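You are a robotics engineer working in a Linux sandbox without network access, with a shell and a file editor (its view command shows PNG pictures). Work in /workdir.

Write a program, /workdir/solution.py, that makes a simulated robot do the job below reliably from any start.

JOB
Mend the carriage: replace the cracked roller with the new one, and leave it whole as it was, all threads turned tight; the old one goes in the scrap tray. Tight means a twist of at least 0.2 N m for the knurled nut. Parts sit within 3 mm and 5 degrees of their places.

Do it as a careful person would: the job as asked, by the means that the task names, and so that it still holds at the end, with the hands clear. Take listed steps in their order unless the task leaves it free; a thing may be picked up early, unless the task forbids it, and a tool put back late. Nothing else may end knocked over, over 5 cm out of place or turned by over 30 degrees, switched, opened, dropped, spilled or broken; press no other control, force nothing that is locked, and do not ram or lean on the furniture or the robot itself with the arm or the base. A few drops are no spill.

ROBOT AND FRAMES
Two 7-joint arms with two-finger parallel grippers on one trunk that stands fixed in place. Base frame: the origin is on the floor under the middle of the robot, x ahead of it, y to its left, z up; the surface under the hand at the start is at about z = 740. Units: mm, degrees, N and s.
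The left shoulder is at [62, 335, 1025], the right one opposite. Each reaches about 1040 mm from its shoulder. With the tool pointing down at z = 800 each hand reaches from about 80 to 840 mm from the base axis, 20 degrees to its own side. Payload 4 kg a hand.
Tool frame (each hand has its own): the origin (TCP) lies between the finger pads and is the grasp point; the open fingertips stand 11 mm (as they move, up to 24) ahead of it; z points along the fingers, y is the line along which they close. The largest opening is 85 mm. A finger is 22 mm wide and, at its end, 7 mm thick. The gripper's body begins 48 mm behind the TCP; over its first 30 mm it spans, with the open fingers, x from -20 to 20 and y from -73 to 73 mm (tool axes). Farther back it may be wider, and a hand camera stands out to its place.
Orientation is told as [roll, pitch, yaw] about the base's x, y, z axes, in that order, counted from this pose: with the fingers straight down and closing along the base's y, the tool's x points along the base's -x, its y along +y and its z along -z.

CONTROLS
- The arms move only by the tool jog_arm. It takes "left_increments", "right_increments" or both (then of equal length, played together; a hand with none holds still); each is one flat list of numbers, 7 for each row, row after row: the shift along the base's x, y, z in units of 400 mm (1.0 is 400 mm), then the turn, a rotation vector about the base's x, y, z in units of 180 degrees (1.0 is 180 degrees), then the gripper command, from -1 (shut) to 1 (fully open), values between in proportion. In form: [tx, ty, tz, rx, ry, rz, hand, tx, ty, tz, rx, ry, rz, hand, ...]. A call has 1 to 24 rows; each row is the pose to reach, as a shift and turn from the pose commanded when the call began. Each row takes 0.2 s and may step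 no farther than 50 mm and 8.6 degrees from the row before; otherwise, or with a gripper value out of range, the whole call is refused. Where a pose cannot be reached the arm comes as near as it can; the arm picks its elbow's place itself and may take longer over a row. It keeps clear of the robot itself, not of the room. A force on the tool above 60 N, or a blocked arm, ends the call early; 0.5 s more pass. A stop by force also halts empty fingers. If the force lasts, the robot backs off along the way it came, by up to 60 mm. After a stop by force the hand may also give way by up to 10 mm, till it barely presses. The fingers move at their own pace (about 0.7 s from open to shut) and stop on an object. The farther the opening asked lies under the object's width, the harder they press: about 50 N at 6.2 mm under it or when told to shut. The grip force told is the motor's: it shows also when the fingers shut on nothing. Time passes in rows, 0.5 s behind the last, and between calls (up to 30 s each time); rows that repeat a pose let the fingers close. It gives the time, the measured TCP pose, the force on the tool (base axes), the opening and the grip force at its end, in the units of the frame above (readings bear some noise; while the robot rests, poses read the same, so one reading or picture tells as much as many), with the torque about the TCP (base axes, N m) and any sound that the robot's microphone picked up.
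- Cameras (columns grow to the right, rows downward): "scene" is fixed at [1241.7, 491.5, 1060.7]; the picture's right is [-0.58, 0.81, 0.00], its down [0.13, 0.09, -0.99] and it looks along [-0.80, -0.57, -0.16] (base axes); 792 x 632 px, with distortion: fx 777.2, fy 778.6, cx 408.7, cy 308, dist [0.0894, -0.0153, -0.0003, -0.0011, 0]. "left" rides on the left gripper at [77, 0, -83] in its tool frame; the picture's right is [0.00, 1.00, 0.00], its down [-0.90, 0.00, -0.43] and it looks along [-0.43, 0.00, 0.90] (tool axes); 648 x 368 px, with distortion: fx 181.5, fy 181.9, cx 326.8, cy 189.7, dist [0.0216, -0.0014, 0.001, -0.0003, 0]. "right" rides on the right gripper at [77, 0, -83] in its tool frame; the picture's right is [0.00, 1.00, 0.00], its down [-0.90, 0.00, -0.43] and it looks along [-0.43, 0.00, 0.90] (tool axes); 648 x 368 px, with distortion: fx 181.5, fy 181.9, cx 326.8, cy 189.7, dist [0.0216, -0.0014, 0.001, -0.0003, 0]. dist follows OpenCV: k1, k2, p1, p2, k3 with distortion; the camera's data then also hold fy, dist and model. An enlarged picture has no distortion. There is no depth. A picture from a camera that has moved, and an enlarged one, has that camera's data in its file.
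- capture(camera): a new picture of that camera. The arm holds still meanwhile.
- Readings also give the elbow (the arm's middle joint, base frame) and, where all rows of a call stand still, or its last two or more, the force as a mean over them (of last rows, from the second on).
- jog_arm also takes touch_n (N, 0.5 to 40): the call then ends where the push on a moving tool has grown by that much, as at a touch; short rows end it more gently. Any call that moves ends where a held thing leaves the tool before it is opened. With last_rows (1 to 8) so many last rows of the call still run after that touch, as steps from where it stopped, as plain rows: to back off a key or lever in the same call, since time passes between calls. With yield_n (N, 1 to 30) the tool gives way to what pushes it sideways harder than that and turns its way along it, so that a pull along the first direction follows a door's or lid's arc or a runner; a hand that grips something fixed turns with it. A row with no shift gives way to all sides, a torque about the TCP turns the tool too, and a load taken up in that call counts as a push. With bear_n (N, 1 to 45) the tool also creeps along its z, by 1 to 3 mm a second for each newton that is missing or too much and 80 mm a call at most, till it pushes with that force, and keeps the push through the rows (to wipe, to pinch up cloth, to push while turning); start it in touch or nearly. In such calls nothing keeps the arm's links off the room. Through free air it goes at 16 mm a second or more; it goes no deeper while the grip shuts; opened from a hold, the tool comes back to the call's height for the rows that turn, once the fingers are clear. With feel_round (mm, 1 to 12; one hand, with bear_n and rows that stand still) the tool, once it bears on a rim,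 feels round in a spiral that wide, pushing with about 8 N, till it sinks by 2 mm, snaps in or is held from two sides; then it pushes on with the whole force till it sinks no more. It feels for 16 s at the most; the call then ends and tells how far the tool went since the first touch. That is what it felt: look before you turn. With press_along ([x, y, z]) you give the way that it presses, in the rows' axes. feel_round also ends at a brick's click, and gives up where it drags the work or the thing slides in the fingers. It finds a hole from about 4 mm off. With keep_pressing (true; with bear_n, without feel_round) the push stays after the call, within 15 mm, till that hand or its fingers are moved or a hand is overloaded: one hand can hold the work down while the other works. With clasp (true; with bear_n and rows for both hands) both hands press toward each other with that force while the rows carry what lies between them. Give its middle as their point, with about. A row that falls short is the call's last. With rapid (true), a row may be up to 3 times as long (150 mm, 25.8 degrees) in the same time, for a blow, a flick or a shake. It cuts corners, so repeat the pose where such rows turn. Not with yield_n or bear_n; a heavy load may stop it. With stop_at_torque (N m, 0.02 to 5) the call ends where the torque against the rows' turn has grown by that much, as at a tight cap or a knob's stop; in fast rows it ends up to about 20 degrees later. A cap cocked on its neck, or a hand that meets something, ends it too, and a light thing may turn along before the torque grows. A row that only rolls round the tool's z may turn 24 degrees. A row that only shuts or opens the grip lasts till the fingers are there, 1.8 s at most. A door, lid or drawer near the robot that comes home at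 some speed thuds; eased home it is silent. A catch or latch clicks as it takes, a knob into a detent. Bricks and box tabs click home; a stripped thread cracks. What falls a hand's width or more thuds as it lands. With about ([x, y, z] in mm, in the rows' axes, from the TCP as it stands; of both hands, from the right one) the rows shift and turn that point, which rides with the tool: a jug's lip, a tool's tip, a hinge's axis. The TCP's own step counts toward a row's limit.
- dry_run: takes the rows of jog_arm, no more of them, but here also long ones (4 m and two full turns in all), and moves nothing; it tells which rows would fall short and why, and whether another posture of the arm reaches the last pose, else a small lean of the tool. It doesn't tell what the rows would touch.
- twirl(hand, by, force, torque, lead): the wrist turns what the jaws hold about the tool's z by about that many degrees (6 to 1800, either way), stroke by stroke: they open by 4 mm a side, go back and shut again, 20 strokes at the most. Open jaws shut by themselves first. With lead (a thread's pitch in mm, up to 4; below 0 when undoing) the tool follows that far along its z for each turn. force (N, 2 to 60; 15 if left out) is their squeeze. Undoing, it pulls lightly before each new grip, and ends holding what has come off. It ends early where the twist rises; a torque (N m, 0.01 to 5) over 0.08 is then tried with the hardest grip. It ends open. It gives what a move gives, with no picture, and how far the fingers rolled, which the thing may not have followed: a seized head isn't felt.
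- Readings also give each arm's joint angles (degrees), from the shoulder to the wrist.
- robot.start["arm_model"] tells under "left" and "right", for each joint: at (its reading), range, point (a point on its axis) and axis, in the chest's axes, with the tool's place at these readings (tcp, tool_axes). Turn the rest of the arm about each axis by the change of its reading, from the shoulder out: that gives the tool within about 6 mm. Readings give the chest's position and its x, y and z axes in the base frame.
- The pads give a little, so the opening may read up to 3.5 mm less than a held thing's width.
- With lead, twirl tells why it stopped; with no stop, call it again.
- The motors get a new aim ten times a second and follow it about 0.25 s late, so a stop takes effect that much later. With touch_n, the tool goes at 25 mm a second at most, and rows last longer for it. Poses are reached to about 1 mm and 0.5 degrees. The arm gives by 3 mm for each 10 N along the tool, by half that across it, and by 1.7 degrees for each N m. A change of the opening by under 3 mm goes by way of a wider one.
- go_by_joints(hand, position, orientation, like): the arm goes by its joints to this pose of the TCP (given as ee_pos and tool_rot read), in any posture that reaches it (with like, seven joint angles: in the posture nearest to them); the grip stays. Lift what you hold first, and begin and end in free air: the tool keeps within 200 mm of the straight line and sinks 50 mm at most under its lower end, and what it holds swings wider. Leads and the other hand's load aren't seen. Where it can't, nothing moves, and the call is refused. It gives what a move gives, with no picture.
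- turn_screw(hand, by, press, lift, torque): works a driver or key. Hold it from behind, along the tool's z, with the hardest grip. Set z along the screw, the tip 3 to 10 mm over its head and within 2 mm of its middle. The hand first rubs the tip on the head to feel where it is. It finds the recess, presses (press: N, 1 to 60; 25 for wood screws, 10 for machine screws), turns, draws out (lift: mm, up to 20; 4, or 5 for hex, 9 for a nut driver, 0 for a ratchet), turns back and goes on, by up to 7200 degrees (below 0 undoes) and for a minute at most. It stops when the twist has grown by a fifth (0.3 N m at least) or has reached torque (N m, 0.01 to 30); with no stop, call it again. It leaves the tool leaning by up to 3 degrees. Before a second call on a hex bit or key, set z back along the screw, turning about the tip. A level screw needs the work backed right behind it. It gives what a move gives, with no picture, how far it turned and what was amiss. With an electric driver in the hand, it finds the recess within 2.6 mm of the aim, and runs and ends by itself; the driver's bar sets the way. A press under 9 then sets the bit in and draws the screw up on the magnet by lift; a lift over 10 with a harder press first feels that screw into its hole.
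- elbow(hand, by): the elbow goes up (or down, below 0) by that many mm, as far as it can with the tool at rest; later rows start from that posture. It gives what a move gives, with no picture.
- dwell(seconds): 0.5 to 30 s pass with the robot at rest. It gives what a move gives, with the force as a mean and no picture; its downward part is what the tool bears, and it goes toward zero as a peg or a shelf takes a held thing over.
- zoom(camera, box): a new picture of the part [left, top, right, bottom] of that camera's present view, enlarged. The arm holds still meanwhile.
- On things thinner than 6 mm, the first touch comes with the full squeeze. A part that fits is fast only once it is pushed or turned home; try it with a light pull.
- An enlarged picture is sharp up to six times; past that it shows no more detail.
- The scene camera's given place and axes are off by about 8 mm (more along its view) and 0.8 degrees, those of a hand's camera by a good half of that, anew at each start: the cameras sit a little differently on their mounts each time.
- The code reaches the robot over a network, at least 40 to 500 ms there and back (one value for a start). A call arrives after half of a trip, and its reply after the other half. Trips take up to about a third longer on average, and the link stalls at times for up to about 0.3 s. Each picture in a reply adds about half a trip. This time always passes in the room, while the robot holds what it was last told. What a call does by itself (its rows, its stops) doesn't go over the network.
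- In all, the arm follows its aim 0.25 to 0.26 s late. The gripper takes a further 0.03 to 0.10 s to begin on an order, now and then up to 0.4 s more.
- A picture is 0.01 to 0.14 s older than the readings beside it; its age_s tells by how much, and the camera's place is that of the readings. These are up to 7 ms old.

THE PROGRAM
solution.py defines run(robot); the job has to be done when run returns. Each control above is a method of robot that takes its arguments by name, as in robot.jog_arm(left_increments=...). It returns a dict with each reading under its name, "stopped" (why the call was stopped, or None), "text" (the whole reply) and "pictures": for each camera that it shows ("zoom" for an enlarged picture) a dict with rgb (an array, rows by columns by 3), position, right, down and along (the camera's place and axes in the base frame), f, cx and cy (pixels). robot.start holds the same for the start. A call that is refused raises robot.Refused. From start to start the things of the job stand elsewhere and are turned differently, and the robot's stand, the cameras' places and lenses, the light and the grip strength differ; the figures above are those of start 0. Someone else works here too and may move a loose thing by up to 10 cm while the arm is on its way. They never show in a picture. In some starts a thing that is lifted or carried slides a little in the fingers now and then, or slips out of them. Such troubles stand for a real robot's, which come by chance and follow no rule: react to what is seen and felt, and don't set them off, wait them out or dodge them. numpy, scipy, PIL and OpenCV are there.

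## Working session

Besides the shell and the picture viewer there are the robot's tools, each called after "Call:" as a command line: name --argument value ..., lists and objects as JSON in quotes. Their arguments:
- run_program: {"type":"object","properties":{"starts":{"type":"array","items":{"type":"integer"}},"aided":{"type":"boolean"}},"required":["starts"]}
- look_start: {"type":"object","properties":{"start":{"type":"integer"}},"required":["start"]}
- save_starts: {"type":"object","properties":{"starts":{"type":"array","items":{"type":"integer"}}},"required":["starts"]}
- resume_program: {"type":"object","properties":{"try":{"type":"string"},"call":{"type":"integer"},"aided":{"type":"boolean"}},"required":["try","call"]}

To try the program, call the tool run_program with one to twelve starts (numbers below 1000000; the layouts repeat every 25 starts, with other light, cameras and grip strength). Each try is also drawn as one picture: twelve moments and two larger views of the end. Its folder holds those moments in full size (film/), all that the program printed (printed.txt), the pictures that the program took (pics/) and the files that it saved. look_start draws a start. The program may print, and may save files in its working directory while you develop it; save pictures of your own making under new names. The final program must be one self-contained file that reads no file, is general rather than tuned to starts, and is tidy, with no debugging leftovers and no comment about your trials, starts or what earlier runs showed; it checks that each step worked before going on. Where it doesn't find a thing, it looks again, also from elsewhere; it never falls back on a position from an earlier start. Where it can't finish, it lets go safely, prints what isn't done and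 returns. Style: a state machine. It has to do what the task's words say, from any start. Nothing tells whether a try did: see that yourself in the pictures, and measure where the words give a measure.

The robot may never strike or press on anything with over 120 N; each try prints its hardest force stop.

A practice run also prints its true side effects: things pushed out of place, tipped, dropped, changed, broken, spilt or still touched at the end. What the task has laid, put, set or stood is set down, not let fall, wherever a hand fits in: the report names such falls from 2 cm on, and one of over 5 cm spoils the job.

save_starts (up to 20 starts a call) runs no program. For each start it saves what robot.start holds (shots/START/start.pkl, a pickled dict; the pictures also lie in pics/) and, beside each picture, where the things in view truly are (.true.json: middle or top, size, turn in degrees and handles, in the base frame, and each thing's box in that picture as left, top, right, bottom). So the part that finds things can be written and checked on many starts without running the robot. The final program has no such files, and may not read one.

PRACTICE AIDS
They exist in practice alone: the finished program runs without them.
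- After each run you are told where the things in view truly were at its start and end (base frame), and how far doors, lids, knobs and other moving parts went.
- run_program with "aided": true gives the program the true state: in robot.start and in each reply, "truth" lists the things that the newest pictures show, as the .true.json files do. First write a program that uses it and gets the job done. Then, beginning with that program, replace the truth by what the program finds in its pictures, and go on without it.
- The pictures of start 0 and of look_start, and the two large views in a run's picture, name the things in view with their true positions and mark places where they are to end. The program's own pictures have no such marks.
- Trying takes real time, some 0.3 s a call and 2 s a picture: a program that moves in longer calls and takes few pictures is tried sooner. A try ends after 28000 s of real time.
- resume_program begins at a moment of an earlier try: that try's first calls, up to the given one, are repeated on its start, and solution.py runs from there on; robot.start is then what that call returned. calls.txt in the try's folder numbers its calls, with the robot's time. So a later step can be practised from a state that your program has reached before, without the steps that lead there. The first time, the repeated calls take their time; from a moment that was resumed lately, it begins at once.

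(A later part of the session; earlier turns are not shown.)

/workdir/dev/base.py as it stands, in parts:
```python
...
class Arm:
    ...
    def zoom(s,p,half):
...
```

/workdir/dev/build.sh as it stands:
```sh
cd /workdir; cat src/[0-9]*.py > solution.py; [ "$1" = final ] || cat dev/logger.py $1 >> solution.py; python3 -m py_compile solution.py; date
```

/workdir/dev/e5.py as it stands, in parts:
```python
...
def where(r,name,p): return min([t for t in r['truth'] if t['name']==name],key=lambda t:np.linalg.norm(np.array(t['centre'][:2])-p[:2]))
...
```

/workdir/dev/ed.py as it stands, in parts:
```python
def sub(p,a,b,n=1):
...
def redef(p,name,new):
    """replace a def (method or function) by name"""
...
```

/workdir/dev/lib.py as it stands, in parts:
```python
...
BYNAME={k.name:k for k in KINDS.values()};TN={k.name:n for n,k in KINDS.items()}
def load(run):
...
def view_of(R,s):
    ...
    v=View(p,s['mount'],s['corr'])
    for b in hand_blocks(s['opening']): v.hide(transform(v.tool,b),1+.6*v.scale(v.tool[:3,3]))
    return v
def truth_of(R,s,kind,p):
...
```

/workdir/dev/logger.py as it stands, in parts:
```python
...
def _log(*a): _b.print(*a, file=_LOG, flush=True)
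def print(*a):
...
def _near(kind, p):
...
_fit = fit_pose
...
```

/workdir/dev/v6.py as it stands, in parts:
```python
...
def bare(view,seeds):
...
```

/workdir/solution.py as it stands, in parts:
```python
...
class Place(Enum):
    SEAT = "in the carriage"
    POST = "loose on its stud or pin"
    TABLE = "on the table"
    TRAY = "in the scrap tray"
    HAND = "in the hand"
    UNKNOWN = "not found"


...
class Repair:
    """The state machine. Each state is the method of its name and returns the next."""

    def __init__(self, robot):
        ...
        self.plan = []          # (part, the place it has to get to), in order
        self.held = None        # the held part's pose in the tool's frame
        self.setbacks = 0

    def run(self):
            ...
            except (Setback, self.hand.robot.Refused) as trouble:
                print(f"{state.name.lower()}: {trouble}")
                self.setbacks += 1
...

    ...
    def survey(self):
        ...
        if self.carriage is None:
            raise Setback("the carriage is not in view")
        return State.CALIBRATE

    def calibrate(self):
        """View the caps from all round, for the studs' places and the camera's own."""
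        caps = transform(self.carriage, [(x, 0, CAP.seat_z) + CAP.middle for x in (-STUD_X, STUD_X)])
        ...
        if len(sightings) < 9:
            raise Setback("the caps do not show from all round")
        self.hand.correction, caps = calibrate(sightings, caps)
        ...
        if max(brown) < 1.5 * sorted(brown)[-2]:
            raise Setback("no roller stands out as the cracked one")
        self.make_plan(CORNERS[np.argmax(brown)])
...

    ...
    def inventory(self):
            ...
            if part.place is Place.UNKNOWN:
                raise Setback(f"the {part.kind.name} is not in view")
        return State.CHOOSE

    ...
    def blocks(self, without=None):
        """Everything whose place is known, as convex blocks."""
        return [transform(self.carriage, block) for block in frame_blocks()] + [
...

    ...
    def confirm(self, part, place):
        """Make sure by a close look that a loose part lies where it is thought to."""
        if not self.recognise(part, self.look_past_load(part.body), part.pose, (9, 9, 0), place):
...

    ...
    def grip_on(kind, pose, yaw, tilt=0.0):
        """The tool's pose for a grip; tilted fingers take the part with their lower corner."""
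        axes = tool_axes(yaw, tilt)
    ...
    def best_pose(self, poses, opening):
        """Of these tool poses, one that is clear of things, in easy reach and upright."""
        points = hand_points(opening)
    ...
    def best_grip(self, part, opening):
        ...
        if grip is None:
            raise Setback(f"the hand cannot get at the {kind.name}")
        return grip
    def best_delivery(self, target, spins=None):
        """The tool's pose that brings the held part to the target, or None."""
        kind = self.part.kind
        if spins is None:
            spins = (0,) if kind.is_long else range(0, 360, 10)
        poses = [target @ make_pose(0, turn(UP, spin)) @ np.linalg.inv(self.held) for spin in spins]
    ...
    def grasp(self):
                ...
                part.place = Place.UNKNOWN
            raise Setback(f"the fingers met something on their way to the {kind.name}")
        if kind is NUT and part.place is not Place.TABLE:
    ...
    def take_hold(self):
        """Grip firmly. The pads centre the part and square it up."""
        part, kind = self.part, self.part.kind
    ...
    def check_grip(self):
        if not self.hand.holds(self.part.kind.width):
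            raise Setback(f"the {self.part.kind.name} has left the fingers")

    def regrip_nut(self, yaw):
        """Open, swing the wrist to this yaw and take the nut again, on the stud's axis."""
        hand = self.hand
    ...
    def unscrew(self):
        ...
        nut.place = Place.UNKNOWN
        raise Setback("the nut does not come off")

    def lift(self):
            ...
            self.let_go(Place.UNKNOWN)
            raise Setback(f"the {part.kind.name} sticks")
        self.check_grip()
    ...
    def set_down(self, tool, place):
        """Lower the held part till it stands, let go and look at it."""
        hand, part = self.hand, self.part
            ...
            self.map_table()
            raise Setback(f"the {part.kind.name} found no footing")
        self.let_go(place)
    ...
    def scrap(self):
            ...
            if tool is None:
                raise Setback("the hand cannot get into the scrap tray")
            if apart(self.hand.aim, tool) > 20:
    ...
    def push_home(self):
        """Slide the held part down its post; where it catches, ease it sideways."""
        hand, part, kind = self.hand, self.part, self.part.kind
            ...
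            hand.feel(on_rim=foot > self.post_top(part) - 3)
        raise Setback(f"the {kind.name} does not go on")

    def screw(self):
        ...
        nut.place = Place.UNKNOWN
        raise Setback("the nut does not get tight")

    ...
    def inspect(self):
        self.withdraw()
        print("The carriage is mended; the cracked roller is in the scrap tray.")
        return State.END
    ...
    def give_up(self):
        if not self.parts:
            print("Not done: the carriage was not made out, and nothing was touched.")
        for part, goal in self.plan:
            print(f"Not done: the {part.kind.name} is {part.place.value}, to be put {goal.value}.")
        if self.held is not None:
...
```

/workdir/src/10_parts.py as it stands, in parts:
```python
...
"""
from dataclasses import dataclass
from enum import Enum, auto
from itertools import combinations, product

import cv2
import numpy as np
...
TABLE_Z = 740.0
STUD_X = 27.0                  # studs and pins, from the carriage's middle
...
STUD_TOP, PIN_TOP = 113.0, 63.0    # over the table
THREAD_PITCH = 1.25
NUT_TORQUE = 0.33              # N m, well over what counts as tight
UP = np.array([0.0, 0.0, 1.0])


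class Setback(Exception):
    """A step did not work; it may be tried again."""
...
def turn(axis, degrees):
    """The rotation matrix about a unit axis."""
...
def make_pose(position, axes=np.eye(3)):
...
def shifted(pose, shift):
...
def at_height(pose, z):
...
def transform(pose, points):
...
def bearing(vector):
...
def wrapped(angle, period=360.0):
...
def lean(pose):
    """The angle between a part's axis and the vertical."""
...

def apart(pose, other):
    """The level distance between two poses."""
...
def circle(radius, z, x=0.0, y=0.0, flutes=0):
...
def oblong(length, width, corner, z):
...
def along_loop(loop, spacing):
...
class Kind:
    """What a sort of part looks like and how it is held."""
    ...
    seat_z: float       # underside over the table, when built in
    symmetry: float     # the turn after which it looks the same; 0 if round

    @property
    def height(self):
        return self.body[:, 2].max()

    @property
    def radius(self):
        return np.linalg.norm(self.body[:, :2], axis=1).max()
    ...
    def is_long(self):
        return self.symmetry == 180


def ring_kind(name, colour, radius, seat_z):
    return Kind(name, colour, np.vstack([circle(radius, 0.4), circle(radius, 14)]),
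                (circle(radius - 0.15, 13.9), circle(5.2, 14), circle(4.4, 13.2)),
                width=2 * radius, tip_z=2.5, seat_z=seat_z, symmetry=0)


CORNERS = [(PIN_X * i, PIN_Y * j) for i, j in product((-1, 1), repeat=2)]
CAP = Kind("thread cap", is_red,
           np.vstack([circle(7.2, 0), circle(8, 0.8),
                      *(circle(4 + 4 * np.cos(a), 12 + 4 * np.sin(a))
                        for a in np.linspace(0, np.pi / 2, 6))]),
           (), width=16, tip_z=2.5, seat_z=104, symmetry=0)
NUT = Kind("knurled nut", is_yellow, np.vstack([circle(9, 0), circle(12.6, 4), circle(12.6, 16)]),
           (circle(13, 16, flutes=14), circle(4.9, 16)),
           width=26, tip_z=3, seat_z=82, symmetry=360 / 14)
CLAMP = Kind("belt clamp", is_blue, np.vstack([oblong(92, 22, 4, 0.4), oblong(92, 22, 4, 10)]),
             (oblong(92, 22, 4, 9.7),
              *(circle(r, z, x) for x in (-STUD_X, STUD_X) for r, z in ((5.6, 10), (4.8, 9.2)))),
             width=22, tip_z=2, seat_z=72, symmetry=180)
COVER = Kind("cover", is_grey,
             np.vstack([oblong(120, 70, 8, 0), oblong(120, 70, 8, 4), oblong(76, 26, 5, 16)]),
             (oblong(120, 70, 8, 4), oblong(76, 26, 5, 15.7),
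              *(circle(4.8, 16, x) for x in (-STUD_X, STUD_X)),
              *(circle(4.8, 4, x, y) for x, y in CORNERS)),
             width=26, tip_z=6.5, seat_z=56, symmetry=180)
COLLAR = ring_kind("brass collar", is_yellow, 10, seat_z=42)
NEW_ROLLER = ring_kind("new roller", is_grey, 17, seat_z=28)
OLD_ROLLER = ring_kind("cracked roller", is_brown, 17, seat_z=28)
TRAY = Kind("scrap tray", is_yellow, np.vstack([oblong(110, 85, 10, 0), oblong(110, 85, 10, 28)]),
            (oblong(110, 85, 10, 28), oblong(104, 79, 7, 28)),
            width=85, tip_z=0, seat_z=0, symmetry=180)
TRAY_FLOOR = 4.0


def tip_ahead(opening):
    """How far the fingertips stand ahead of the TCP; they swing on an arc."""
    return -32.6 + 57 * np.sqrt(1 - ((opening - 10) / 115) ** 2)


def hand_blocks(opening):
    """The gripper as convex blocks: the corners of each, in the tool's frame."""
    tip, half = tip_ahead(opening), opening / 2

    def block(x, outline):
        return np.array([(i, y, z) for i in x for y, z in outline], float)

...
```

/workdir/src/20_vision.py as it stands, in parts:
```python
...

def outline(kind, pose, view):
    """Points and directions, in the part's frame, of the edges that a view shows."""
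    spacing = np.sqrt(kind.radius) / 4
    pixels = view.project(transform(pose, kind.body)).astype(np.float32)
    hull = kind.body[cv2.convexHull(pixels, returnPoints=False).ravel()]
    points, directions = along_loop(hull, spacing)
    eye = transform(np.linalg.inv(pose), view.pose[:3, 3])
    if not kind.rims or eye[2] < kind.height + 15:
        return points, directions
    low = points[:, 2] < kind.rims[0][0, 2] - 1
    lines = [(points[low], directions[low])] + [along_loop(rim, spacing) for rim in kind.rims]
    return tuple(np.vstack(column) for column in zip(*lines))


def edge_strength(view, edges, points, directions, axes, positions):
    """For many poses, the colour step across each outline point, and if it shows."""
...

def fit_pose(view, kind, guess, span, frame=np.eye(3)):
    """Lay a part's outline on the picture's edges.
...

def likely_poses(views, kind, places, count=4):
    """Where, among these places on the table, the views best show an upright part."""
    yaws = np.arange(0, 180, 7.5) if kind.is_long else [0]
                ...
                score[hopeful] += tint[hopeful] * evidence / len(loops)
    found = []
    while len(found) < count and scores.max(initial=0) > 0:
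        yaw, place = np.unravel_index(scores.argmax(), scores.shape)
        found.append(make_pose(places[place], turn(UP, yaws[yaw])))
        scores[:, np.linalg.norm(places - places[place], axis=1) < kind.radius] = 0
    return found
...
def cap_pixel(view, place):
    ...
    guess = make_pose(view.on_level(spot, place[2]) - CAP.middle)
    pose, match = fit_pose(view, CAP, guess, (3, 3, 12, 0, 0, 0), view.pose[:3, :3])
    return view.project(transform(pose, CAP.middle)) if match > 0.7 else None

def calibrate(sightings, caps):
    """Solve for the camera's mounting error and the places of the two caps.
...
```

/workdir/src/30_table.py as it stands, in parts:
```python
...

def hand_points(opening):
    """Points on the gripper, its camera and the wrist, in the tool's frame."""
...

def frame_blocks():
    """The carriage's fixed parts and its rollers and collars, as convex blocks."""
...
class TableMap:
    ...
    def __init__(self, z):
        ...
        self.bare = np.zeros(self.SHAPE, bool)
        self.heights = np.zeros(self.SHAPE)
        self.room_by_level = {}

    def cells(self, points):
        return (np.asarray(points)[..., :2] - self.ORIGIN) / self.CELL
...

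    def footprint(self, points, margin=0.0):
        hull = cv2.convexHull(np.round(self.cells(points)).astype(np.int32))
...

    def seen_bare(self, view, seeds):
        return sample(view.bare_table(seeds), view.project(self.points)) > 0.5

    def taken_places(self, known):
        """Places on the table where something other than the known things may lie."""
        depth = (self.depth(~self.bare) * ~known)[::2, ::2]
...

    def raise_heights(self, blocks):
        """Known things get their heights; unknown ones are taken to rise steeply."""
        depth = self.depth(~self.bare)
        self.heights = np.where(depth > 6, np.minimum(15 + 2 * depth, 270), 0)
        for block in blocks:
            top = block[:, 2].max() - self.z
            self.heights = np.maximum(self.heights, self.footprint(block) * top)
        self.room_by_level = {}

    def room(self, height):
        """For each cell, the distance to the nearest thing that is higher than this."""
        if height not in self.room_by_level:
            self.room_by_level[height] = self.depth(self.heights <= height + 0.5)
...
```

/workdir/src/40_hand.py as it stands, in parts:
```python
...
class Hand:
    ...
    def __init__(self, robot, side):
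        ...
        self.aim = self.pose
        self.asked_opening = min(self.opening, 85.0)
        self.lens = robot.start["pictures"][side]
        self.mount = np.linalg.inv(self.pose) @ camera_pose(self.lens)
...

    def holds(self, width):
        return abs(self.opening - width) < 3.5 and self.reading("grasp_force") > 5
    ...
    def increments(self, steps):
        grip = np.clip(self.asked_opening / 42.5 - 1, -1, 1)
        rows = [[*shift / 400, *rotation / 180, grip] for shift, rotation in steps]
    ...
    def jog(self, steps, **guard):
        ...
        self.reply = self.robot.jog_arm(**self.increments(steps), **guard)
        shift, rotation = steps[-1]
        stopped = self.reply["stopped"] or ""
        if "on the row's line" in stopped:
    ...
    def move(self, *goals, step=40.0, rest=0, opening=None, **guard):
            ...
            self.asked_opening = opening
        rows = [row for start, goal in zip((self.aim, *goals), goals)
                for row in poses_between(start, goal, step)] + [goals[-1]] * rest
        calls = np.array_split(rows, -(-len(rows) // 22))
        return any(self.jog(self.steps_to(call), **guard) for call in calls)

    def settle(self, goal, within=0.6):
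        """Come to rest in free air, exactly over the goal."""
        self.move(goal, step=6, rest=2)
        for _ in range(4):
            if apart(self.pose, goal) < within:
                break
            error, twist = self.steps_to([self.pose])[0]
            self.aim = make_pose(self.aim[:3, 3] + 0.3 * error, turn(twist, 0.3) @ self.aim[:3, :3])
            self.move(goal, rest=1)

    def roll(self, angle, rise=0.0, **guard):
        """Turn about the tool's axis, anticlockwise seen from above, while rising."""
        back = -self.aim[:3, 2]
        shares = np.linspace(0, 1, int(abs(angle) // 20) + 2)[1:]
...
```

View /tmp/a.png

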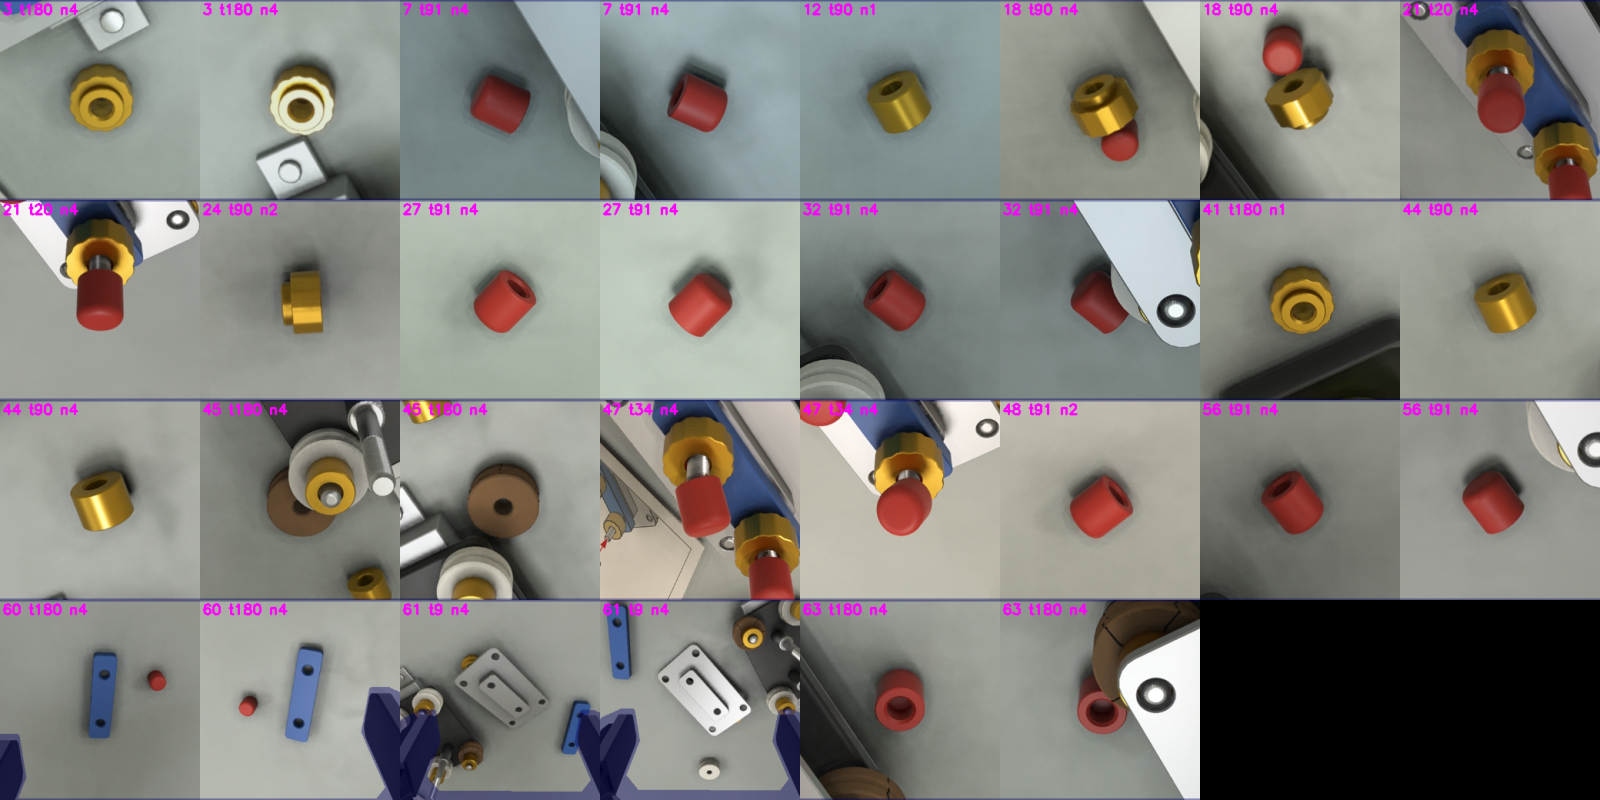

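```bash
cd /workdir; cp -r src dev/src_v1; python3 - <<'E'
exec(open('dev/ed.py').read())
P='src/10_parts.py';V='src/20_vision.py'
sub(P,'''    symmetry: float     # the turn after which it looks the same; 0 if round
''','''    symmetry: float     # the turn after which it looks the same; 0 if round
    under_rims: tuple = ()      # sharp edges that show from below
    reversible: bool = False    # the same either way up
''')
sub(P,'''                width=2 * radius, tip_z=2.5, seat_z=seat_z, symmetry=0)''','''                width=2 * radius, tip_z=2.5, seat_z=seat_z, symmetry=0, reversible=True,
                under_rims=(circle(radius - 0.15, 0.1), circle(5.2, 0), circle(4.4, 0.8)))''')
sub(P,"seat_z=104, symmetry=0)","seat_z=104, symmetry=0,\n           under_rims=(circle(7.8, 0.6), circle(5, 0), circle(4.2, 0.8)))")
sub(P,"seat_z=82, symmetry=360 / 14)","seat_z=82, symmetry=360 / 14,\n           under_rims=(circle(13, 4, flutes=14), circle(8.7, 0.1), circle(4.9, 0)))")
sub(P,"seat_z=72, symmetry=180)","seat_z=72, symmetry=180, reversible=True)")
redef(V,'outline','''
def outline(kind, pose, view):
    """Points and directions, in the part's frame, of the edges that a view shows."""
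    spacing = np.sqrt(kind.radius) / 4
    pixels = view.project(transform(pose, kind.body)).astype(np.float32)
    hull = kind.body[cv2.convexHull(pixels, returnPoints=False).ravel()]
    points, directions = along_loop(hull, spacing)
    eye = transform(np.linalg.inv(pose), view.pose[:3, 3]) - kind.middle
    rims = kind.rims if eye[2] > 0 else kind.under_rims
    if not rims or abs(eye[2]) < kind.height / 2 + 15:
        return points, directions
    beyond = (rims[0][0, 2] - points[:, 2]) * np.sign(eye[2]) > 1
    lines = [(points[beyond], directions[beyond])] + [along_loop(rim, spacing) for rim in rims]
    return tuple(np.vstack(column) for column in zip(*lines))
''')
redef(V,'fit_pose','''
def fit_pose(views, kind, guess, span, frame=np.eye(3), blurs=(1.0, 0.5, 0.2)):
    """Lay a part's outline on the pictures' edges.

    span bounds the search round the guess: shifts along the frame's three axes,
    tilts about its x and y, and the spin about the part's own axis.
    """
    random = np.random.default_rng(0)
    span = np.array(span, float)
    middle = transform(guess, kind.middle)
    unit = np.array([1, 1, 1, *np.degrees([1.5, 1.5, 1]) / kind.radius])

    def poses(trials):
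        tilt = Rotation.from_rotvec(trials[:, 3:5] @ frame.T[:2], degrees=True).as_matrix()
        axes = tilt @ guess[:3, :3] @ turn(UP, trials[:, 5:])
        return axes, middle + trials[:, :3] @ frame.T - axes @ kind.middle

    def strengths(scenes, trials):
        return np.concatenate([edge_strength(*scene, *poses(trials)) for scene in scenes], axis=2)

    pose = guess
    trials = np.vstack([np.zeros(6), random.uniform(-span, span, (3000, 6))])
    trials[::2, 3:5] = 0
    for blur in blurs:
        scenes = [(view, view.edges(max(blur * view.scale(middle), 0.9)), *outline(kind, pose, view))
                  for view in views]
        for spread in (1.0, 0.5, 0.3, 0.15):
            best = trials[np.argsort(-np.sqrt(strengths(scenes, trials)[0]).sum(1))[:25]]
            first, second, third = best[random.integers(len(best), size=(3, 300))]
            bred = first + (second - third) * random.uniform(0, 1, (300, 1))
            noise = random.normal(size=bred.shape) * np.minimum(unit * blur * spread, span)
            trials = np.vstack([best, np.clip(bred + noise, -span, span)])
        axes, positions = poses(best[:1])
        pose = make_pose(positions[0], axes[0])
    strength, shows = strengths(scenes, best[:1])
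    hits = (strength > 2).sum()
    return Fit(pose, hits / max(shows.sum(), 0.4 * shows.size), hits - 0.6 * shows.sum())


def fit_any_way_up(views, kind, guess):
    """Fit a part near the guess that may stand, lie on its side or be upside down."""
    def fit(middle, axes, reach, tilt, blurs):
        span = (*reach, tilt, tilt, min(kind.symmetry / 2, 13))
        return fit_pose(views, kind, make_pose(middle - axes @ kind.middle, axes), span, axes, blurs)

    attitudes = [guess[:3, :3]]
    if not kind.is_long:
        attitudes += [turn((1, 0, 0), 180)] * (not kind.reversible)
        attitudes += [turn(UP, heading) @ turn((1, 0, 0), 90)
                      for heading in range(0, 180 if kind.reversible else 360, 30)]
    rough = [fit(transform(guess, kind.middle), axes, (10, 10, 10), 16, (1.4, 0.6))
             for axes in attitudes]
    rough.sort(key=lambda found: -found.evidence)
    return max((fit(transform(found.pose, kind.middle), found.pose[:3, :3], (2, 2, 2), 12, (0.5, 0.2))
                for found in rough[:4]), key=lambda found: found.evidence)
''')
sub(V,"def outline(kind, pose, view):",'''class Fit(NamedTuple):
    pose: np.ndarray
    match: float        # the share of the outline that lies on an edge
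    evidence: float     # grows with each point that does, falls with each that doesn't


def outline(kind, pose, view):''')
sub(V,"pose, match = fit_pose(view, CAP,","pose, match, _ = fit_pose([view], CAP,")
sub(P,"from itertools import combinations, product\n","from itertools import combinations, product\nfrom typing import NamedTuple\n")
E
cat > dev/d2.py <<'E'
exec(open('/workdir/dev/lib.py').read())
cv2.setNumThreads(1)
C=pickle.load(open('/workdir/dev/drops.pkl','rb'))
def job(i):
    c=C[i];t=c['truth'];k=BYNAME[c['kind']];rng=np.random.default_rng(i)
    vs=[view_of(c['R'],s) for s in c['close']];t0=time.time()
    f=fit_any_way_up(vs,k,make_pose(t['centre']+rng.uniform(-5,5,3)-k.middle,turn(UP,t['yaw']+rng.uniform(-4,4))))
    return f"{i} {k.name[-5:]} n{len(vs)} z{t['centre'][2]-740:.0f} t{t['tilt']}->{lean(f.pose):.0f} e{np.linalg.norm(transform(f.pose,k.middle)-t['centre']):.1f} q{f.match:.2f} c{np.mean([v.colour_share(k,f.pose) for v in vs]):.2f} {time.time()-t0:.0f}s"
from multiprocessing import Pool
ids=[int(a) for a in sys.argv[1:]] or [i for i,c in enumerate(C) if c['truth'] and (c['truth']['tilt']>5 or i%2==0 or 20<c['truth']['centre'][2]-740<72)]
print(' | '.join(Pool(2).map(job,ids,1)))
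E
time OMP_NUM_THREADS=1 python3 dev/d2.py
```

```text
2 d nut n4 z98 t0->1 e0.8 q0.89 c0.78 11s | 3 d nut n4 z8 t180->177 e1.4 q0.80 c0.78 12s | 4 clamp n4 z77 t0->2 e1.0 q0.79 c0.67 2s | 5 cover n4 z64 t0->1 e3.2 q0.71 c0.74 2s | 6 d cap n4 z8 t0->0 e0.9 q1.00 c0.92 9s | 7 d cap n4 z8 t91->91 e0.5 q0.91 c0.91 9s | 8 d nut n4 z98 t0->0 e0.1 q0.90 c0.76 11s | 10 clamp n4 z77 t0->1 e0.9 q0.70 c0.61 2s | 12 ollar n1 z10 t90->90 e6.0 q0.93 c0.96 2s | 14 oller n4 z7 t0->2 e0.6 q0.93 c1.00 7s | 16 d cap n4 z113 t0->2 e1.1 q0.92 c0.95 9s | 18 d nut n4 z13 t90->90 e1.4 q0.79 c0.88 11s | 20 cover n4 z64 t0->0 e1.4 q0.79 c1.00 2s | 21 d cap n4 z115 t20->18 e1.0 q0.75 c0.94 9s | 22 d cap n4 z69 t0->6 e1.1 q0.73 c0.87 9s | 24 d nut n2 z13 t90->90 e1.6 q0.80 c0.92 5s | 26 d cap n4 z113 t0->0 e0.5 q0.99 c0.96 9s | 27 d cap n4 z8 t91->91 e1.0 q0.92 c0.94 9s | 28 d nut n4 z98 t0->1 e0.4 q0.73 c0.51 11s | 30 clamp n4 z77 t0->1 e0.5 q0.88 c0.79 1s | 31 cover n4 z64 t0->1 e1.3 q0.72 c0.73 2s | 32 d cap n4 z8 t91->91 e0.6 q0.90 c0.89 8s | 33 d cap n4 z69 t0->1 e0.6 q0.83 c0.83 9s | 34 d nut n4 z8 t0->1 e1.0 q0.82 c0.80 10s | 36 clamp n4 z5 t0->1 e1.2 q0.96 c0.88 1s | 37 cover n4 z64 t0->0 e0.5 q0.80 c1.00 2s | 38 d cap n4 z113 t0->0 e0.5 q0.98 c0.97 9s | 41 d nut n1 z8 t180->178 e1.6 q0.93 c0.96 3s | 42 clamp n4 z77 t0->1 e0.2 q0.78 c0.67 1s | 44 ollar n4 z10 t90->90 e1.2 q0.89 c0.90 6s | 45 oller n4 z7 t180->1 e0.9 q0.86 c0.83 7s | 46 oller n4 z7 t0->0 e1.1 q0.90 c1.00 7s | 47 d cap n4 z115 t34->28 e2.0 q0.97 c0.97 8s | 48 d cap n2 z8 t91->91 e2.7 q0.91 c0.97 4s | 50 d nut n4 z98 t0->0 e1.3 q0.92 c0.82 11s | 52 cover n4 z8 t0->0 e2.4 q0.89 c0.99 2s | 53 ollar n4 z23 t0->3 e2.0 q0.93 c0.97 7s | 54 oller n2 z7 t0->1 e2.8 q0.96 c0.96 4s | 56 d cap n4 z8 t91->91 e1.0 q0.92 c0.95 9s | 58 d nut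 n4 z98 t0->0 e0.3 q0.92 c0.81 11s | 59 d nut n4 z69 t0->1 e1.1 q0.96 c0.96 11s | 60 clamp n4 z5 t180->0 e0.5 q1.00 c0.90 2s | 61 cover n4 z17 t9->9 e0.4 q0.92 c1.00 2s | 62 ollar n4 z49 t0->1 e0.5 q0.77 c0.74 7s | 63 d cap n4 z8 t180->179 e0.7 q0.73 c0.66 9s | 64 d cap n4 z8 t0->1 e0.8 q0.71 c0.69 9s | 68 cover n4 z64 t0->0 e0.7 q0.77 c0.70 2s
real	2m35.407s
user	4m49.544s
sys	0m14.571s
```

```bash
cd /workdir; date; python3 - <<'E'
import pickle
R=pickle.load(open('runs/011_start10/rec.pkl','rb'))
print({str(t) for n,k,r in R for t in r.get('truth',[]) if 'tray' in t['name']})
print([r.get('heard') for n,k,r in R if 'heard' in r['text']])
E
cat > src/50_job.py <<'E'
# --------------------------------------------------------------------- job

CARRY_HEIGHT = 70.0            # TCP over the table: a load clears the loose things
TRAVEL_HEIGHT = 162.0          # the empty hand clears the carriage
SURVEY_HEIGHT = 310.0          # the hand clears everything on the table
HOVER = 45.0
PLAY = 12.0                    # the open fingers' room round a part
SQUEEZE = 7.0                  # asking this much under a part's width gives the hardest grip
RIGHTING_TILT = 58.0           # from this tilt the hand can give a part a quarter turn
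STROKE_YAWS = (-300.0, 0.0)
SURVEY_STATIONS = ((430, -30, -90), (640, -210, -90), (580, -20, -90),
                   (620, -120, -10), (480, 110, -60), (380, -200, -170), (600, -200, -270))
WORKING_POSTURE = [15, 28, -40, 75, 18, 83, 36]    # leaves the wrist room for whole strokes
MOST_SETBACKS = 12             # with any one part


class Place(Enum):
    SEAT = "in the carriage"
    POST = "loose on its stud or pin"
    TABLE = "on the table"
    TRAY = "in the scrap tray"
    HAND = "in the hand"
    ASTRAY = "tipped over or lying on something"
    UNKNOWN = "not found"


class State(Enum):
    SURVEY = auto()
    CALIBRATE = auto()
    INVENTORY = auto()
    CHOOSE = auto()
    SEARCH = auto()
    GRASP = auto()
    UNSCREW = auto()
    LIFT = auto()
    PARK = auto()
    SCRAP = auto()
    OFFER = auto()
    PUSH_HOME = auto()
    SCREW = auto()
    CHECK_SEAT = auto()
    INSPECT = auto()
    RECOVER = auto()
    GIVE_UP = auto()
    END = auto()


@dataclass(eq=False)
class Part:
    kind: Kind
    seat: np.ndarray = None     # its pose when built in
    pose: np.ndarray = None     # where it was last known to be
    place: Place = Place.UNKNOWN

    @property
    def body(self):
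        return transform(self.pose, self.kind.body)


def grip_on(kind, pose, yaw, tilt=0.0, offset=0.0):
    """The tool's pose for a grip; tilted fingers take the part with their lower corner."""
    axes = tool_axes(yaw, tilt)
    across = np.clip(offset - 8 * tilt / 25, -8, 8)
    rise = kind.tip_z + (11 * np.sign(tilt) + across) * np.sin(np.radians(tilt)) / 2
    tip = axes @ (across, 0, tip_ahead(kind.width))
    return make_pose(kind.footing(pose) + UP * rise - tip, axes)


class Repair:
    """The state machine. Each state is the method of its name and returns the next."""

    def __init__(self, robot):
        self.hand, self.idle_hand = Hand(robot, "right"), Hand(robot, "left")
        self.troubles = (Setback, robot.Refused)
        self.carriage = None
        self.table = TableMap(TABLE_Z)
        self.views = []         # the latest survey
        self.tray, self.old_roller = Part(TRAY), None
        self.parts = []
        self.plan = []          # (part, the place it has to get to), in order
        self.held = None        # the held part's pose in the tool's frame
        self.width = 0.0        # of the part between the fingers
        self.setbacks = Counter()

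    def run(self):
        state = State.SURVEY
        while state is not State.END:
            try:
                state = getattr(self, state.name.lower())()
            except self.troubles as trouble:
                print(f"{state.name.lower()}: {trouble}")
                state = State.RECOVER if self.may_try_again() else State.GIVE_UP

    @property
    def part(self):
        return self.plan[0][0] if self.plan else None

    @property
    def goal(self):
        return self.plan[0][1] if self.plan else None

    def may_try_again(self):
        self.setbacks[self.part] += 1
        return self.setbacks[self.part] <= MOST_SETBACKS

    def seat(self, kind, x=0.0, y=0.0):
        return self.carriage @ make_pose((x, y, kind.seat_z))

    def post_top(self, part):
        return self.table.z + (STUD_TOP if part.kind.seat_z >= COVER.seat_z else PIN_TOP)

    def others(self, part=None):
        """The parts, but for this one, that lie in a known place."""
        return [other for other in self.parts
                if other is not part and other.place not in (Place.HAND, Place.UNKNOWN)]

    def blocks(self, without=None):
        """Everything whose place is known, as convex blocks."""
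        return [transform(self.carriage, block) for block in FRAME_BLOCKS] + [
            transform(part.pose, block) for part in self.others(without)
            for block in part.kind.blocks or [part.kind.body]]

    # Finding things

    def survey(self):
        idle = self.idle_hand
        aside = make_pose(idle.shoulder + [340, 85, 95], idle.aim[:3, :3])
        try:
            idle.move(at_height(idle.aim, aside[2, 3]), aside)
        except Setback:
            idle.go_by_joints(aside[:3, 3], 0)
        self.look_round()
        self.carriage = find_carriage(self.views)
        if self.carriage is None:
            raise Setback("the carriage is not in view")
        return State.CALIBRATE

    def calibrate(self):
        """View the caps from all round, for the studs' places and the camera's own."""
        caps = np.array([transform(self.seat(CAP, x), CAP.middle) for x in (-STUD_X, STUD_X)])
        whole = np.vstack([caps, transform(self.carriage, oblong(130, 88, 17, COLLAR.seat_z))])
        views = []
        for yaw, tilt, height in ((-100, 0, 250), (-10, 0, 170), (-100, 0, 170),
                                  (-170, 20, 170), (-280, 0, 170), (-190, 0, 170)):
            station = make_pose(self.carriage[:3, 3] + UP * height, tool_axes(yaw, tilt))
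            self.hand.move(self.hand.leaned_into_reach(station), rest=3)
            views.append(self.hand.look(whole, margin=5))
        sightings = [(view, cap, pixel) for view in views for cap in (0, 1)
                     if (pixel := cap_pixel(view, caps[cap])) is not None]
        if len(sightings) < 9:
            raise Setback("the caps do not show from all round")
        self.hand.correction, caps = solve_calibration(sightings, caps)
        for view in views + self.views:
            view.pose = view.stated @ self.hand.correction
        self.carriage = make_pose(caps.mean(0) - UP * CAP.seat_z - CAP.middle,
                                  turn(UP, bearing(caps[1] - caps[0])))
        self.table = TableMap(self.carriage[2, 3])
        brown = [colour_share(views, OLD_ROLLER, self.seat(OLD_ROLLER, *corner))
                 for corner in CORNERS]
        if max(brown) <= 1.5 * sorted(brown)[-2]:
            raise Setback("no roller stands out as the cracked one")
        self.make_plan(CORNERS[np.argmax(brown)])
        return State.INVENTORY

    def make_plan(self, corner):
        def built_in(kind, *at):
            return Part(kind, self.seat(kind, *at), self.seat(kind, *at), Place.SEAT)

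        above = [built_in(kind, x) for kind in (CAP, NUT) for x in (-STUD_X, STUD_X)]
        above += [built_in(CLAMP), built_in(COVER), built_in(COLLAR, *corner)]
        sound = [built_in(kind, *at) for kind in (ROLLER, COLLAR) for at in CORNERS if at != corner]
        new_roller = Part(ROLLER, self.seat(ROLLER, *corner))
        self.old_roller = built_in(OLD_ROLLER, *corner)
        self.parts = [self.tray, *above, *sound, self.old_roller, new_roller]
        self.plan = [(part, Place.TABLE) for part in above] + [(self.old_roller, Place.TRAY)]
        self.plan += [(part, Place.SEAT) for part in (new_roller, *above[::-1])]

    def inventory(self):
        """From the survey: where the table is bare, and where the missing things are."""
        table = self.table
        table.survey(self.views, transform(self.carriage, along_loop(oblong(290, 180, 70, 0), 6)[0]))
        for part in self.parts:
            if part.place in (Place.TABLE, Place.TRAY) and table.shows_through(part.body):
                part.place = Place.UNKNOWN
        for part in self.parts:
            if part.place is Place.UNKNOWN and not self.find(part):
                raise Setback(f"the {part.kind.name} is not in view")
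        table.note_clutter(self.blocks())
        return State.CHOOSE

    def search(self):
        """Look for a missing part: on its stud or pin if it was near that, else all over."""
        part = self.part
        if part.place is Place.UNKNOWN and part.pose is not None and apart(part.pose, part.seat) < 50:
            if self.examine(part, shifted(part.seat, UP * 4)):
                return State.CHOOSE
        self.look_round()
        return State.INVENTORY

    def look_round(self):
        """Take whole views from high up; after a setback, from more places."""
        hand, z = self.hand, self.table.z + SURVEY_HEIGHT
        self.withdraw()
        self.views = []
        for x, y, yaw in SURVEY_STATIONS[:None if self.setbacks else 3]:
            station = hand.leaned_into_reach(make_pose((x, y, z), tool_axes(yaw)))
            hand.move(station, rest=1, opening=WIDEST)
            self.views.append(hand.look())

    def views_round(self, points):
        """Close views of these points from several sides, as far as the arm gets there."""
        hand, views = self.hand, []

        def take(station):
            self.travel(station, WIDEST)
            views.append(hand.look(points, margin=0))

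        for yaw in sorted((-30, -120, -210, -300), reverse=tool_yaw(hand.aim) > -165):
            for height, back in ((175, 60), (200, 0), (SURVEY_HEIGHT, 60)):
                station = make_pose(points.mean(0) + tool_axes(yaw)[:, 0] * back, tool_axes(yaw))
                station = hand.leaned_into_reach(at_height(station, self.table.z + height))
                if (hand.would_see(points, station)
                        and self.table.clearance(transform(station, hand_points(WIDEST))) > 8
                        and hand.can_reach(station)):
                    take(station)
                    break
        far = [view.tool for view in self.views if view.shows(points).mean() > 0.8]
        far.sort(key=lambda station: apart(station, make_pose(points.mean(0))))
        for station in far[:max(3 - len(views), 0)]:
            take(station)
        return views

    def without_lookalikes(self, views, part):
        """The views with all else of the part's colour blanked out."""
        bodies = [other.body for other in self.others(part) if other.kind.colour is part.kind.colour]
        return [view.without(bodies) for view in views]

    def find(self, part):
        """Examine the places where the survey suggests the part is. True once it is found."""
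        places = self.table.taken_places(self.blocks())
        distance = 0 if part.pose is None else np.linalg.norm(places - part.pose[:3, 3], axis=1)
        guesses = likely_poses(self.without_lookalikes(self.views, part), part.kind,
                               places, weights=1 / (1 + distance / 300))
        return any(self.examine(part, guess) for guess in guesses)

    def examine(self, part, guess):
        """Look from several sides whether the part is near the guess, and how it lies."""
        kind = part.kind
        self.table.raise_heights(self.blocks(without=part))
        views = self.views_round(transform(guess, kind.middle + (kind.lattice - kind.middle)
                                           * (1 + 16 / kind.radius)))
        if not views:
            return False
        if apart(guess, part.seat if kind is not TRAY else self.carriage) > 3:
            views = self.without_lookalikes(views, part)
        pose, match, _ = fit_any_way_up(views, kind, guess)
        if match < 0.62 or colour_share(views, kind, pose) < 0.5:
            return False
        if kind.is_long and part.pose is not None and pose[:3, 0] @ part.pose[:3, 0] < 0:
            pose = kind.spun(pose, 180)
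        flat = settled_on(self.table.z, views, kind, pose)
        if flat is not None:
            part.pose, part.place = flat, Place.TABLE if lean(flat) < 45 else Place.ASTRAY
        elif kind is TRAY or kind.footing(pose)[2] < self.table.z - 5:
            return False
        elif self.is_on_post(part, pose):
            part.pose, part.place = at_height(part.seat, max(pose[2, 3], part.seat[2, 3])), Place.POST
        else:
            part.pose, part.place = pose, Place.ASTRAY
        if part is self.old_roller and apart(pose, self.tray.pose) < 48:
            part.place = Place.TRAY
        return True

    def is_on_post(self, part, pose):
        skew = wrapped(bearing(pose[:3, 0]) - bearing(part.seat[:3, 0]), 180) * part.kind.is_long
        return (apart(pose, part.seat) < 3 and lean(pose) < 10 and abs(skew) < 5
                and pose[2, 3] < self.post_top(part) - 3)

    def confirm(self, part):
        """Make sure by a close look that a loose part lies where it is thought to."""
        kind = part.kind
        view = self.hand.look(part.body)
        if self.held is not None:
            view = view.without([transform(view.tool @ self.held, self.part.kind.body)], margin=4)
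        pose, match, _ = fit_pose([view], kind, part.pose, (9, 9, 0, 0, 0, kind.spin))
        if match < 0.6 or colour_share([view], kind, pose) < 0.5:
            part.place = Place.UNKNOWN
            self.table.shun(part.pose, 100 + kind.radius)
            raise Setback(f"the {kind.name} is not where it was")
        part.pose = pose

    # Planning moves

    def choose(self):
        while self.plan and self.part.place is self.goal:
            self.plan.pop(0)
        if not self.plan:
            return State.INSPECT
        if self.held is None:
            if any(part.place is Place.UNKNOWN for part in self.parts):
                return State.SEARCH
            stray = next((part for part in self.parts if part.place is Place.ASTRAY), None)
            if stray is not None:
                self.plan.insert(0, (stray, Place.TABLE))
                return State.GRASP if self.may_try_again() else State.GIVE_UP
            return State.GRASP
        if self.goal is Place.SEAT:
            return State.OFFER
        if self.goal is Place.TRAY and self.tray.place is Place.TABLE:
            return State.SCRAP
        return State.PARK

    def best_pose(self, poses, opening):
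        """Of these tool poses, one that is clear of things, in easy reach and upright."""
        rated = []
        for pose in poses:
            slack = min(self.hand.slack(pose), self.hand.slack(shifted(pose, UP * HOVER)))
            if slack < 0 or not STROKE_YAWS[0] <= tool_yaw(pose) <= STROKE_YAWS[1] + 5:
                continue
            room = self.table.clearance(transform(pose, hand_points(opening)))
            if room > 0:
                swing = abs(tool_yaw(pose) - tool_yaw(self.hand.aim))
                cost = slant(pose) + 0.01 * swing - 0.4 * min(slack, 25) + 60 / min(room, 15)
                rated.append((cost, pose))
        rated.sort(key=lambda entry: entry[0])
        return next((pose for _, pose in rated[:12]
                     if self.hand.can_reach(shifted(pose, UP * HOVER), pose)), None)

    def righting_grip(self, kind, pose):
        """A grip from which a tipped part can be turned a quarter toward upright, or None."""
        spacing = 20 if lean(pose) > 135 else 180 if kind.reversible else 360
        yaws = bearing(pose[:3, 2]) + np.arange(0, 360, spacing)
        return self.best_pose([grip_on(kind, pose, yaw, RIGHTING_TILT) for yaw in yaws],
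                              kind.width + PLAY)

    def best_grip(self, part):
        """The tool's pose for taking the part, and the part's width between the fingers."""
        kind, pose = part.kind, part.pose
        if lean(pose) > 70 and (grip := self.righting_grip(kind, pose)) is not None:
            return grip, kind.width
        if kind.is_long:
            ways = [(bearing(pose[:3, 0]) + np.array([0, 180]), kind.width)]
        elif 12 < lean(pose) < 168:
            across = bearing(pose[:3, 2]) + np.array([0, 180])
            ways = [(across, kind.width)] + [(across + 90, kind.height)] * int(70 < lean(pose) < 110)
        else:
            ways = [(range(0, 360, 10), kind.width)]
        on_post = part.place in (Place.SEAT, Place.POST)
        tilts = (0,) if kind is NUT and on_post else (0, 4, -4, 10, -10, 18, -18, 26, 34, 42, 50, 58)
        for offset, (yaws, width) in product((0,) if on_post else (0, 6, -6), ways):
            grips = [grip_on(kind, pose, yaw, tilt, offset) for yaw in yaws for tilt in tilts]
            if (grip := self.best_pose(grips, width + PLAY)) is not None:
                return grip, width
        if not on_post:
            part.place = Place.UNKNOWN
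        raise Setback(f"the hand cannot get at the {kind.name}")

    def best_delivery(self, target, spins=range(0, 360, 10)):
        """The tool's pose that brings the held part to the target, or None.

        A round part may be spun about the vertical; a long one only end for end, if need be.
        """
        kind = self.part.kind
        for choice in ([0], [180]) if kind.is_long else [spins]:
            poses = [kind.spun(target, spin) @ np.linalg.inv(self.held) for spin in choice]
            if (tool := self.best_pose(poses, self.width + PLAY)) is not None:
                return tool
        return None

    def travel(self, goal, opening=None):
        """Go to the goal, climbing over what is in the way. A load goes low and slowly."""
        hand = self.hand
        points = hand_points(round(max(hand.opening, opening or 0)))
        low, step = TRAVEL_HEIGHT, 40
        if self.held is not None:
            points = np.vstack([points, transform(self.held, self.part.kind.lattice)])
            low, step = CARRY_HEIGHT, 20
        levels = self.table.z + np.arange(low, SURVEY_HEIGHT + 10, 10)

        def raised(pose, z):
            return hand.leaned_into_reach(at_height(pose, z))

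        def is_clear(pose):
            return self.table.clearance(transform(pose, points) - UP * 12) > 5

        way = [hand.aim, *poses_between(hand.aim, goal, 8)]
        needs = np.array([next((z for z in levels if is_clear(raised(pose, z))), levels[-1])
                          for pose in way])
        high = np.flatnonzero(needs > levels[0])
        start_z, goal_z = (max(levels[0], pose[2, 3]) for pose in (hand.aim, goal))
        corners = [raised(hand.aim, start_z), raised(goal, goal_z), goal]
        if len(high):
            before, after = way[max(high[0] - 2, 0)], way[min(high[-1] + 2, len(way) - 1)]
            corners[1:1] = [raised(before, start_z), raised(before, max(start_z, needs.max())),
                            raised(after, max(goal_z, needs.max())), raised(after, goal_z)]
        hand.move(*corners, step=step, rest=2, opening=opening)

    def rise(self, **guard):
        """Draw the hand straight up from whatever it is at. True if the guard stopped it."""
        z = self.hand.aim[2, 3]
        top = max(z, min(z + HOVER, self.table.z + TRAVEL_HEIGHT))
        return self.hand.move(at_height(self.hand.aim, top), step=12, rest=2, **guard)

    def withdraw(self):
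        """Go up clear of everything, and untwist the arm if it needs that."""
        hand, z = self.hand, self.table.z + SURVEY_HEIGHT
        twisted = hand.is_twisted
        hand.move(hand.leaned_into_reach(at_height(hand.aim, z + 70 * twisted)))
        if twisted:
            x, y, yaw = SURVEY_STATIONS[0]
            hand.go_by_joints((x, y, z + 70), yaw, like=WORKING_POSTURE)

    # Taking parts

    def grasp(self):
        hand, part, kind = self.hand, self.part, self.part.kind
        self.table.raise_heights(self.blocks(without=part))
        grip, self.width = self.best_grip(part)
        self.travel(shifted(grip, UP * HOVER), self.width + PLAY)
        if part.place is Place.TABLE or lean(part.pose) > 70:
            before = part.pose
            self.confirm(part)
            if kind.is_long:
                grip = part.pose @ np.linalg.inv(before) @ grip
            else:
                grip = shifted(grip, kind.footing(part.pose) - kind.footing(before))
        loose = part.place in (Place.TABLE, Place.ASTRAY)
        met = (hand.settle(shifted(grip, UP * (np.ptp(part.body[:, 2]) + 4)), within=0.8)
               or hand.move(grip, step=4, touch_n=6))
        if met and hand.pose[2, 3] > grip[2, 3] + 3:
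            if loose:
                part.place = Place.UNKNOWN
            raise Setback(f"the fingers met something on their way to the {kind.name}")
        if kind is NUT and not loose:
            return State.SCREW if self.goal is Place.SEAT else State.UNSCREW
        self.take_hold()
        return State.PUSH_HOME if self.goal is Place.SEAT and not loose else State.LIFT

    def close_on_part(self):
        self.hand.set_fingers(self.width - SQUEEZE)
        if not self.hand.holds(self.width):
            self.hand.move(self.hand.aim, rest=2)
        if not self.hand.holds(self.width):
            self.part.place = Place.UNKNOWN
            raise Setback(f"the fingers did not close on the {self.part.kind.name}")

    def take_hold(self):
        """Grip firmly. The pads centre the part and square it up."""
        part, kind = self.part, self.part.kind
        self.close_on_part()
        held = np.linalg.inv(self.hand.pose) @ part.pose
        up = held[:3, 2] * ([1, 0, 1] if abs(held[1, 2]) < 0.7 else [0, 1, 0])
        if kind.reversible and up[2] > 0:
            up = -up
        along = held[:3, 0] * [1, not kind.is_long, 1]
        axes = Rotation.align_vectors([up, along], [UP, (1, 0, 0)], [np.inf, 1])[0].as_matrix()
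        self.held = make_pose(transform(held, kind.middle) * [1, 0, 1] - axes @ kind.middle, axes)
        part.place = Place.HAND
        self.measure_held(np.cross(self.hand.pose[:3, 1], UP), reach=6)

    def measure_held(self, direction, reach=10):
        """Look how far the held part lies off its supposed place, in this direction."""
        kind = self.part.kind
        self.check_grip()
        view = self.hand.look(transform(self.hand.pose @ self.held, kind.body), margin=8)
        closing = view.tool[:3, 1]
        frame = np.column_stack([direction, closing, np.cross(direction, closing)])
        span = (reach, 0.8, 0, 0, 0, 0 if kind.is_long else kind.spin)
        pose, match, _ = fit_pose([view], kind, view.tool @ self.held, span, frame)
        if match > 0.5:
            offset = (np.linalg.inv(view.tool) @ pose - self.held)[:3, 3]
            self.held = shifted(self.held, offset * [1, 0, 1])

    def check_grip(self):
        if not self.hand.holds(self.width):
            raise Setback(f"the {self.part.kind.name} has left the fingers")

    def let_go(self, place):
        self.part.pose, self.part.place, self.held = self.hand.pose @ self.held, place, None
        self.hand.set_fingers(self.width + PLAY)

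    def regrip_nut(self, yaw):
        """Open, swing the wrist to this yaw and take the nut again, on the stud's axis."""
        hand = self.hand
        hand.set_fingers(NUT.width + 9)
        hand.roll(yaw - tool_yaw(hand.aim))
        hand.move(grip_on(NUT, self.part.pose, yaw))
        self.close_on_part()

    def unscrew(self):
        """Undo the nut stroke by stroke, till it follows a light pull."""
        hand, nut = self.hand, self.part
        first, last = STROKE_YAWS
        for _ in range(14):
            self.regrip_nut(first)
            height = nut.pose[2, 3] - nut.seat[2, 3]
            advance = min(THREAD_PITCH * (last - first) / 360, THREAD_LENGTH - height)
            hand.roll(last - first, advance)
            nut.pose, nut.place = shifted(nut.pose, UP * advance), Place.POST
            if height + advance < THREAD_LENGTH - 1:
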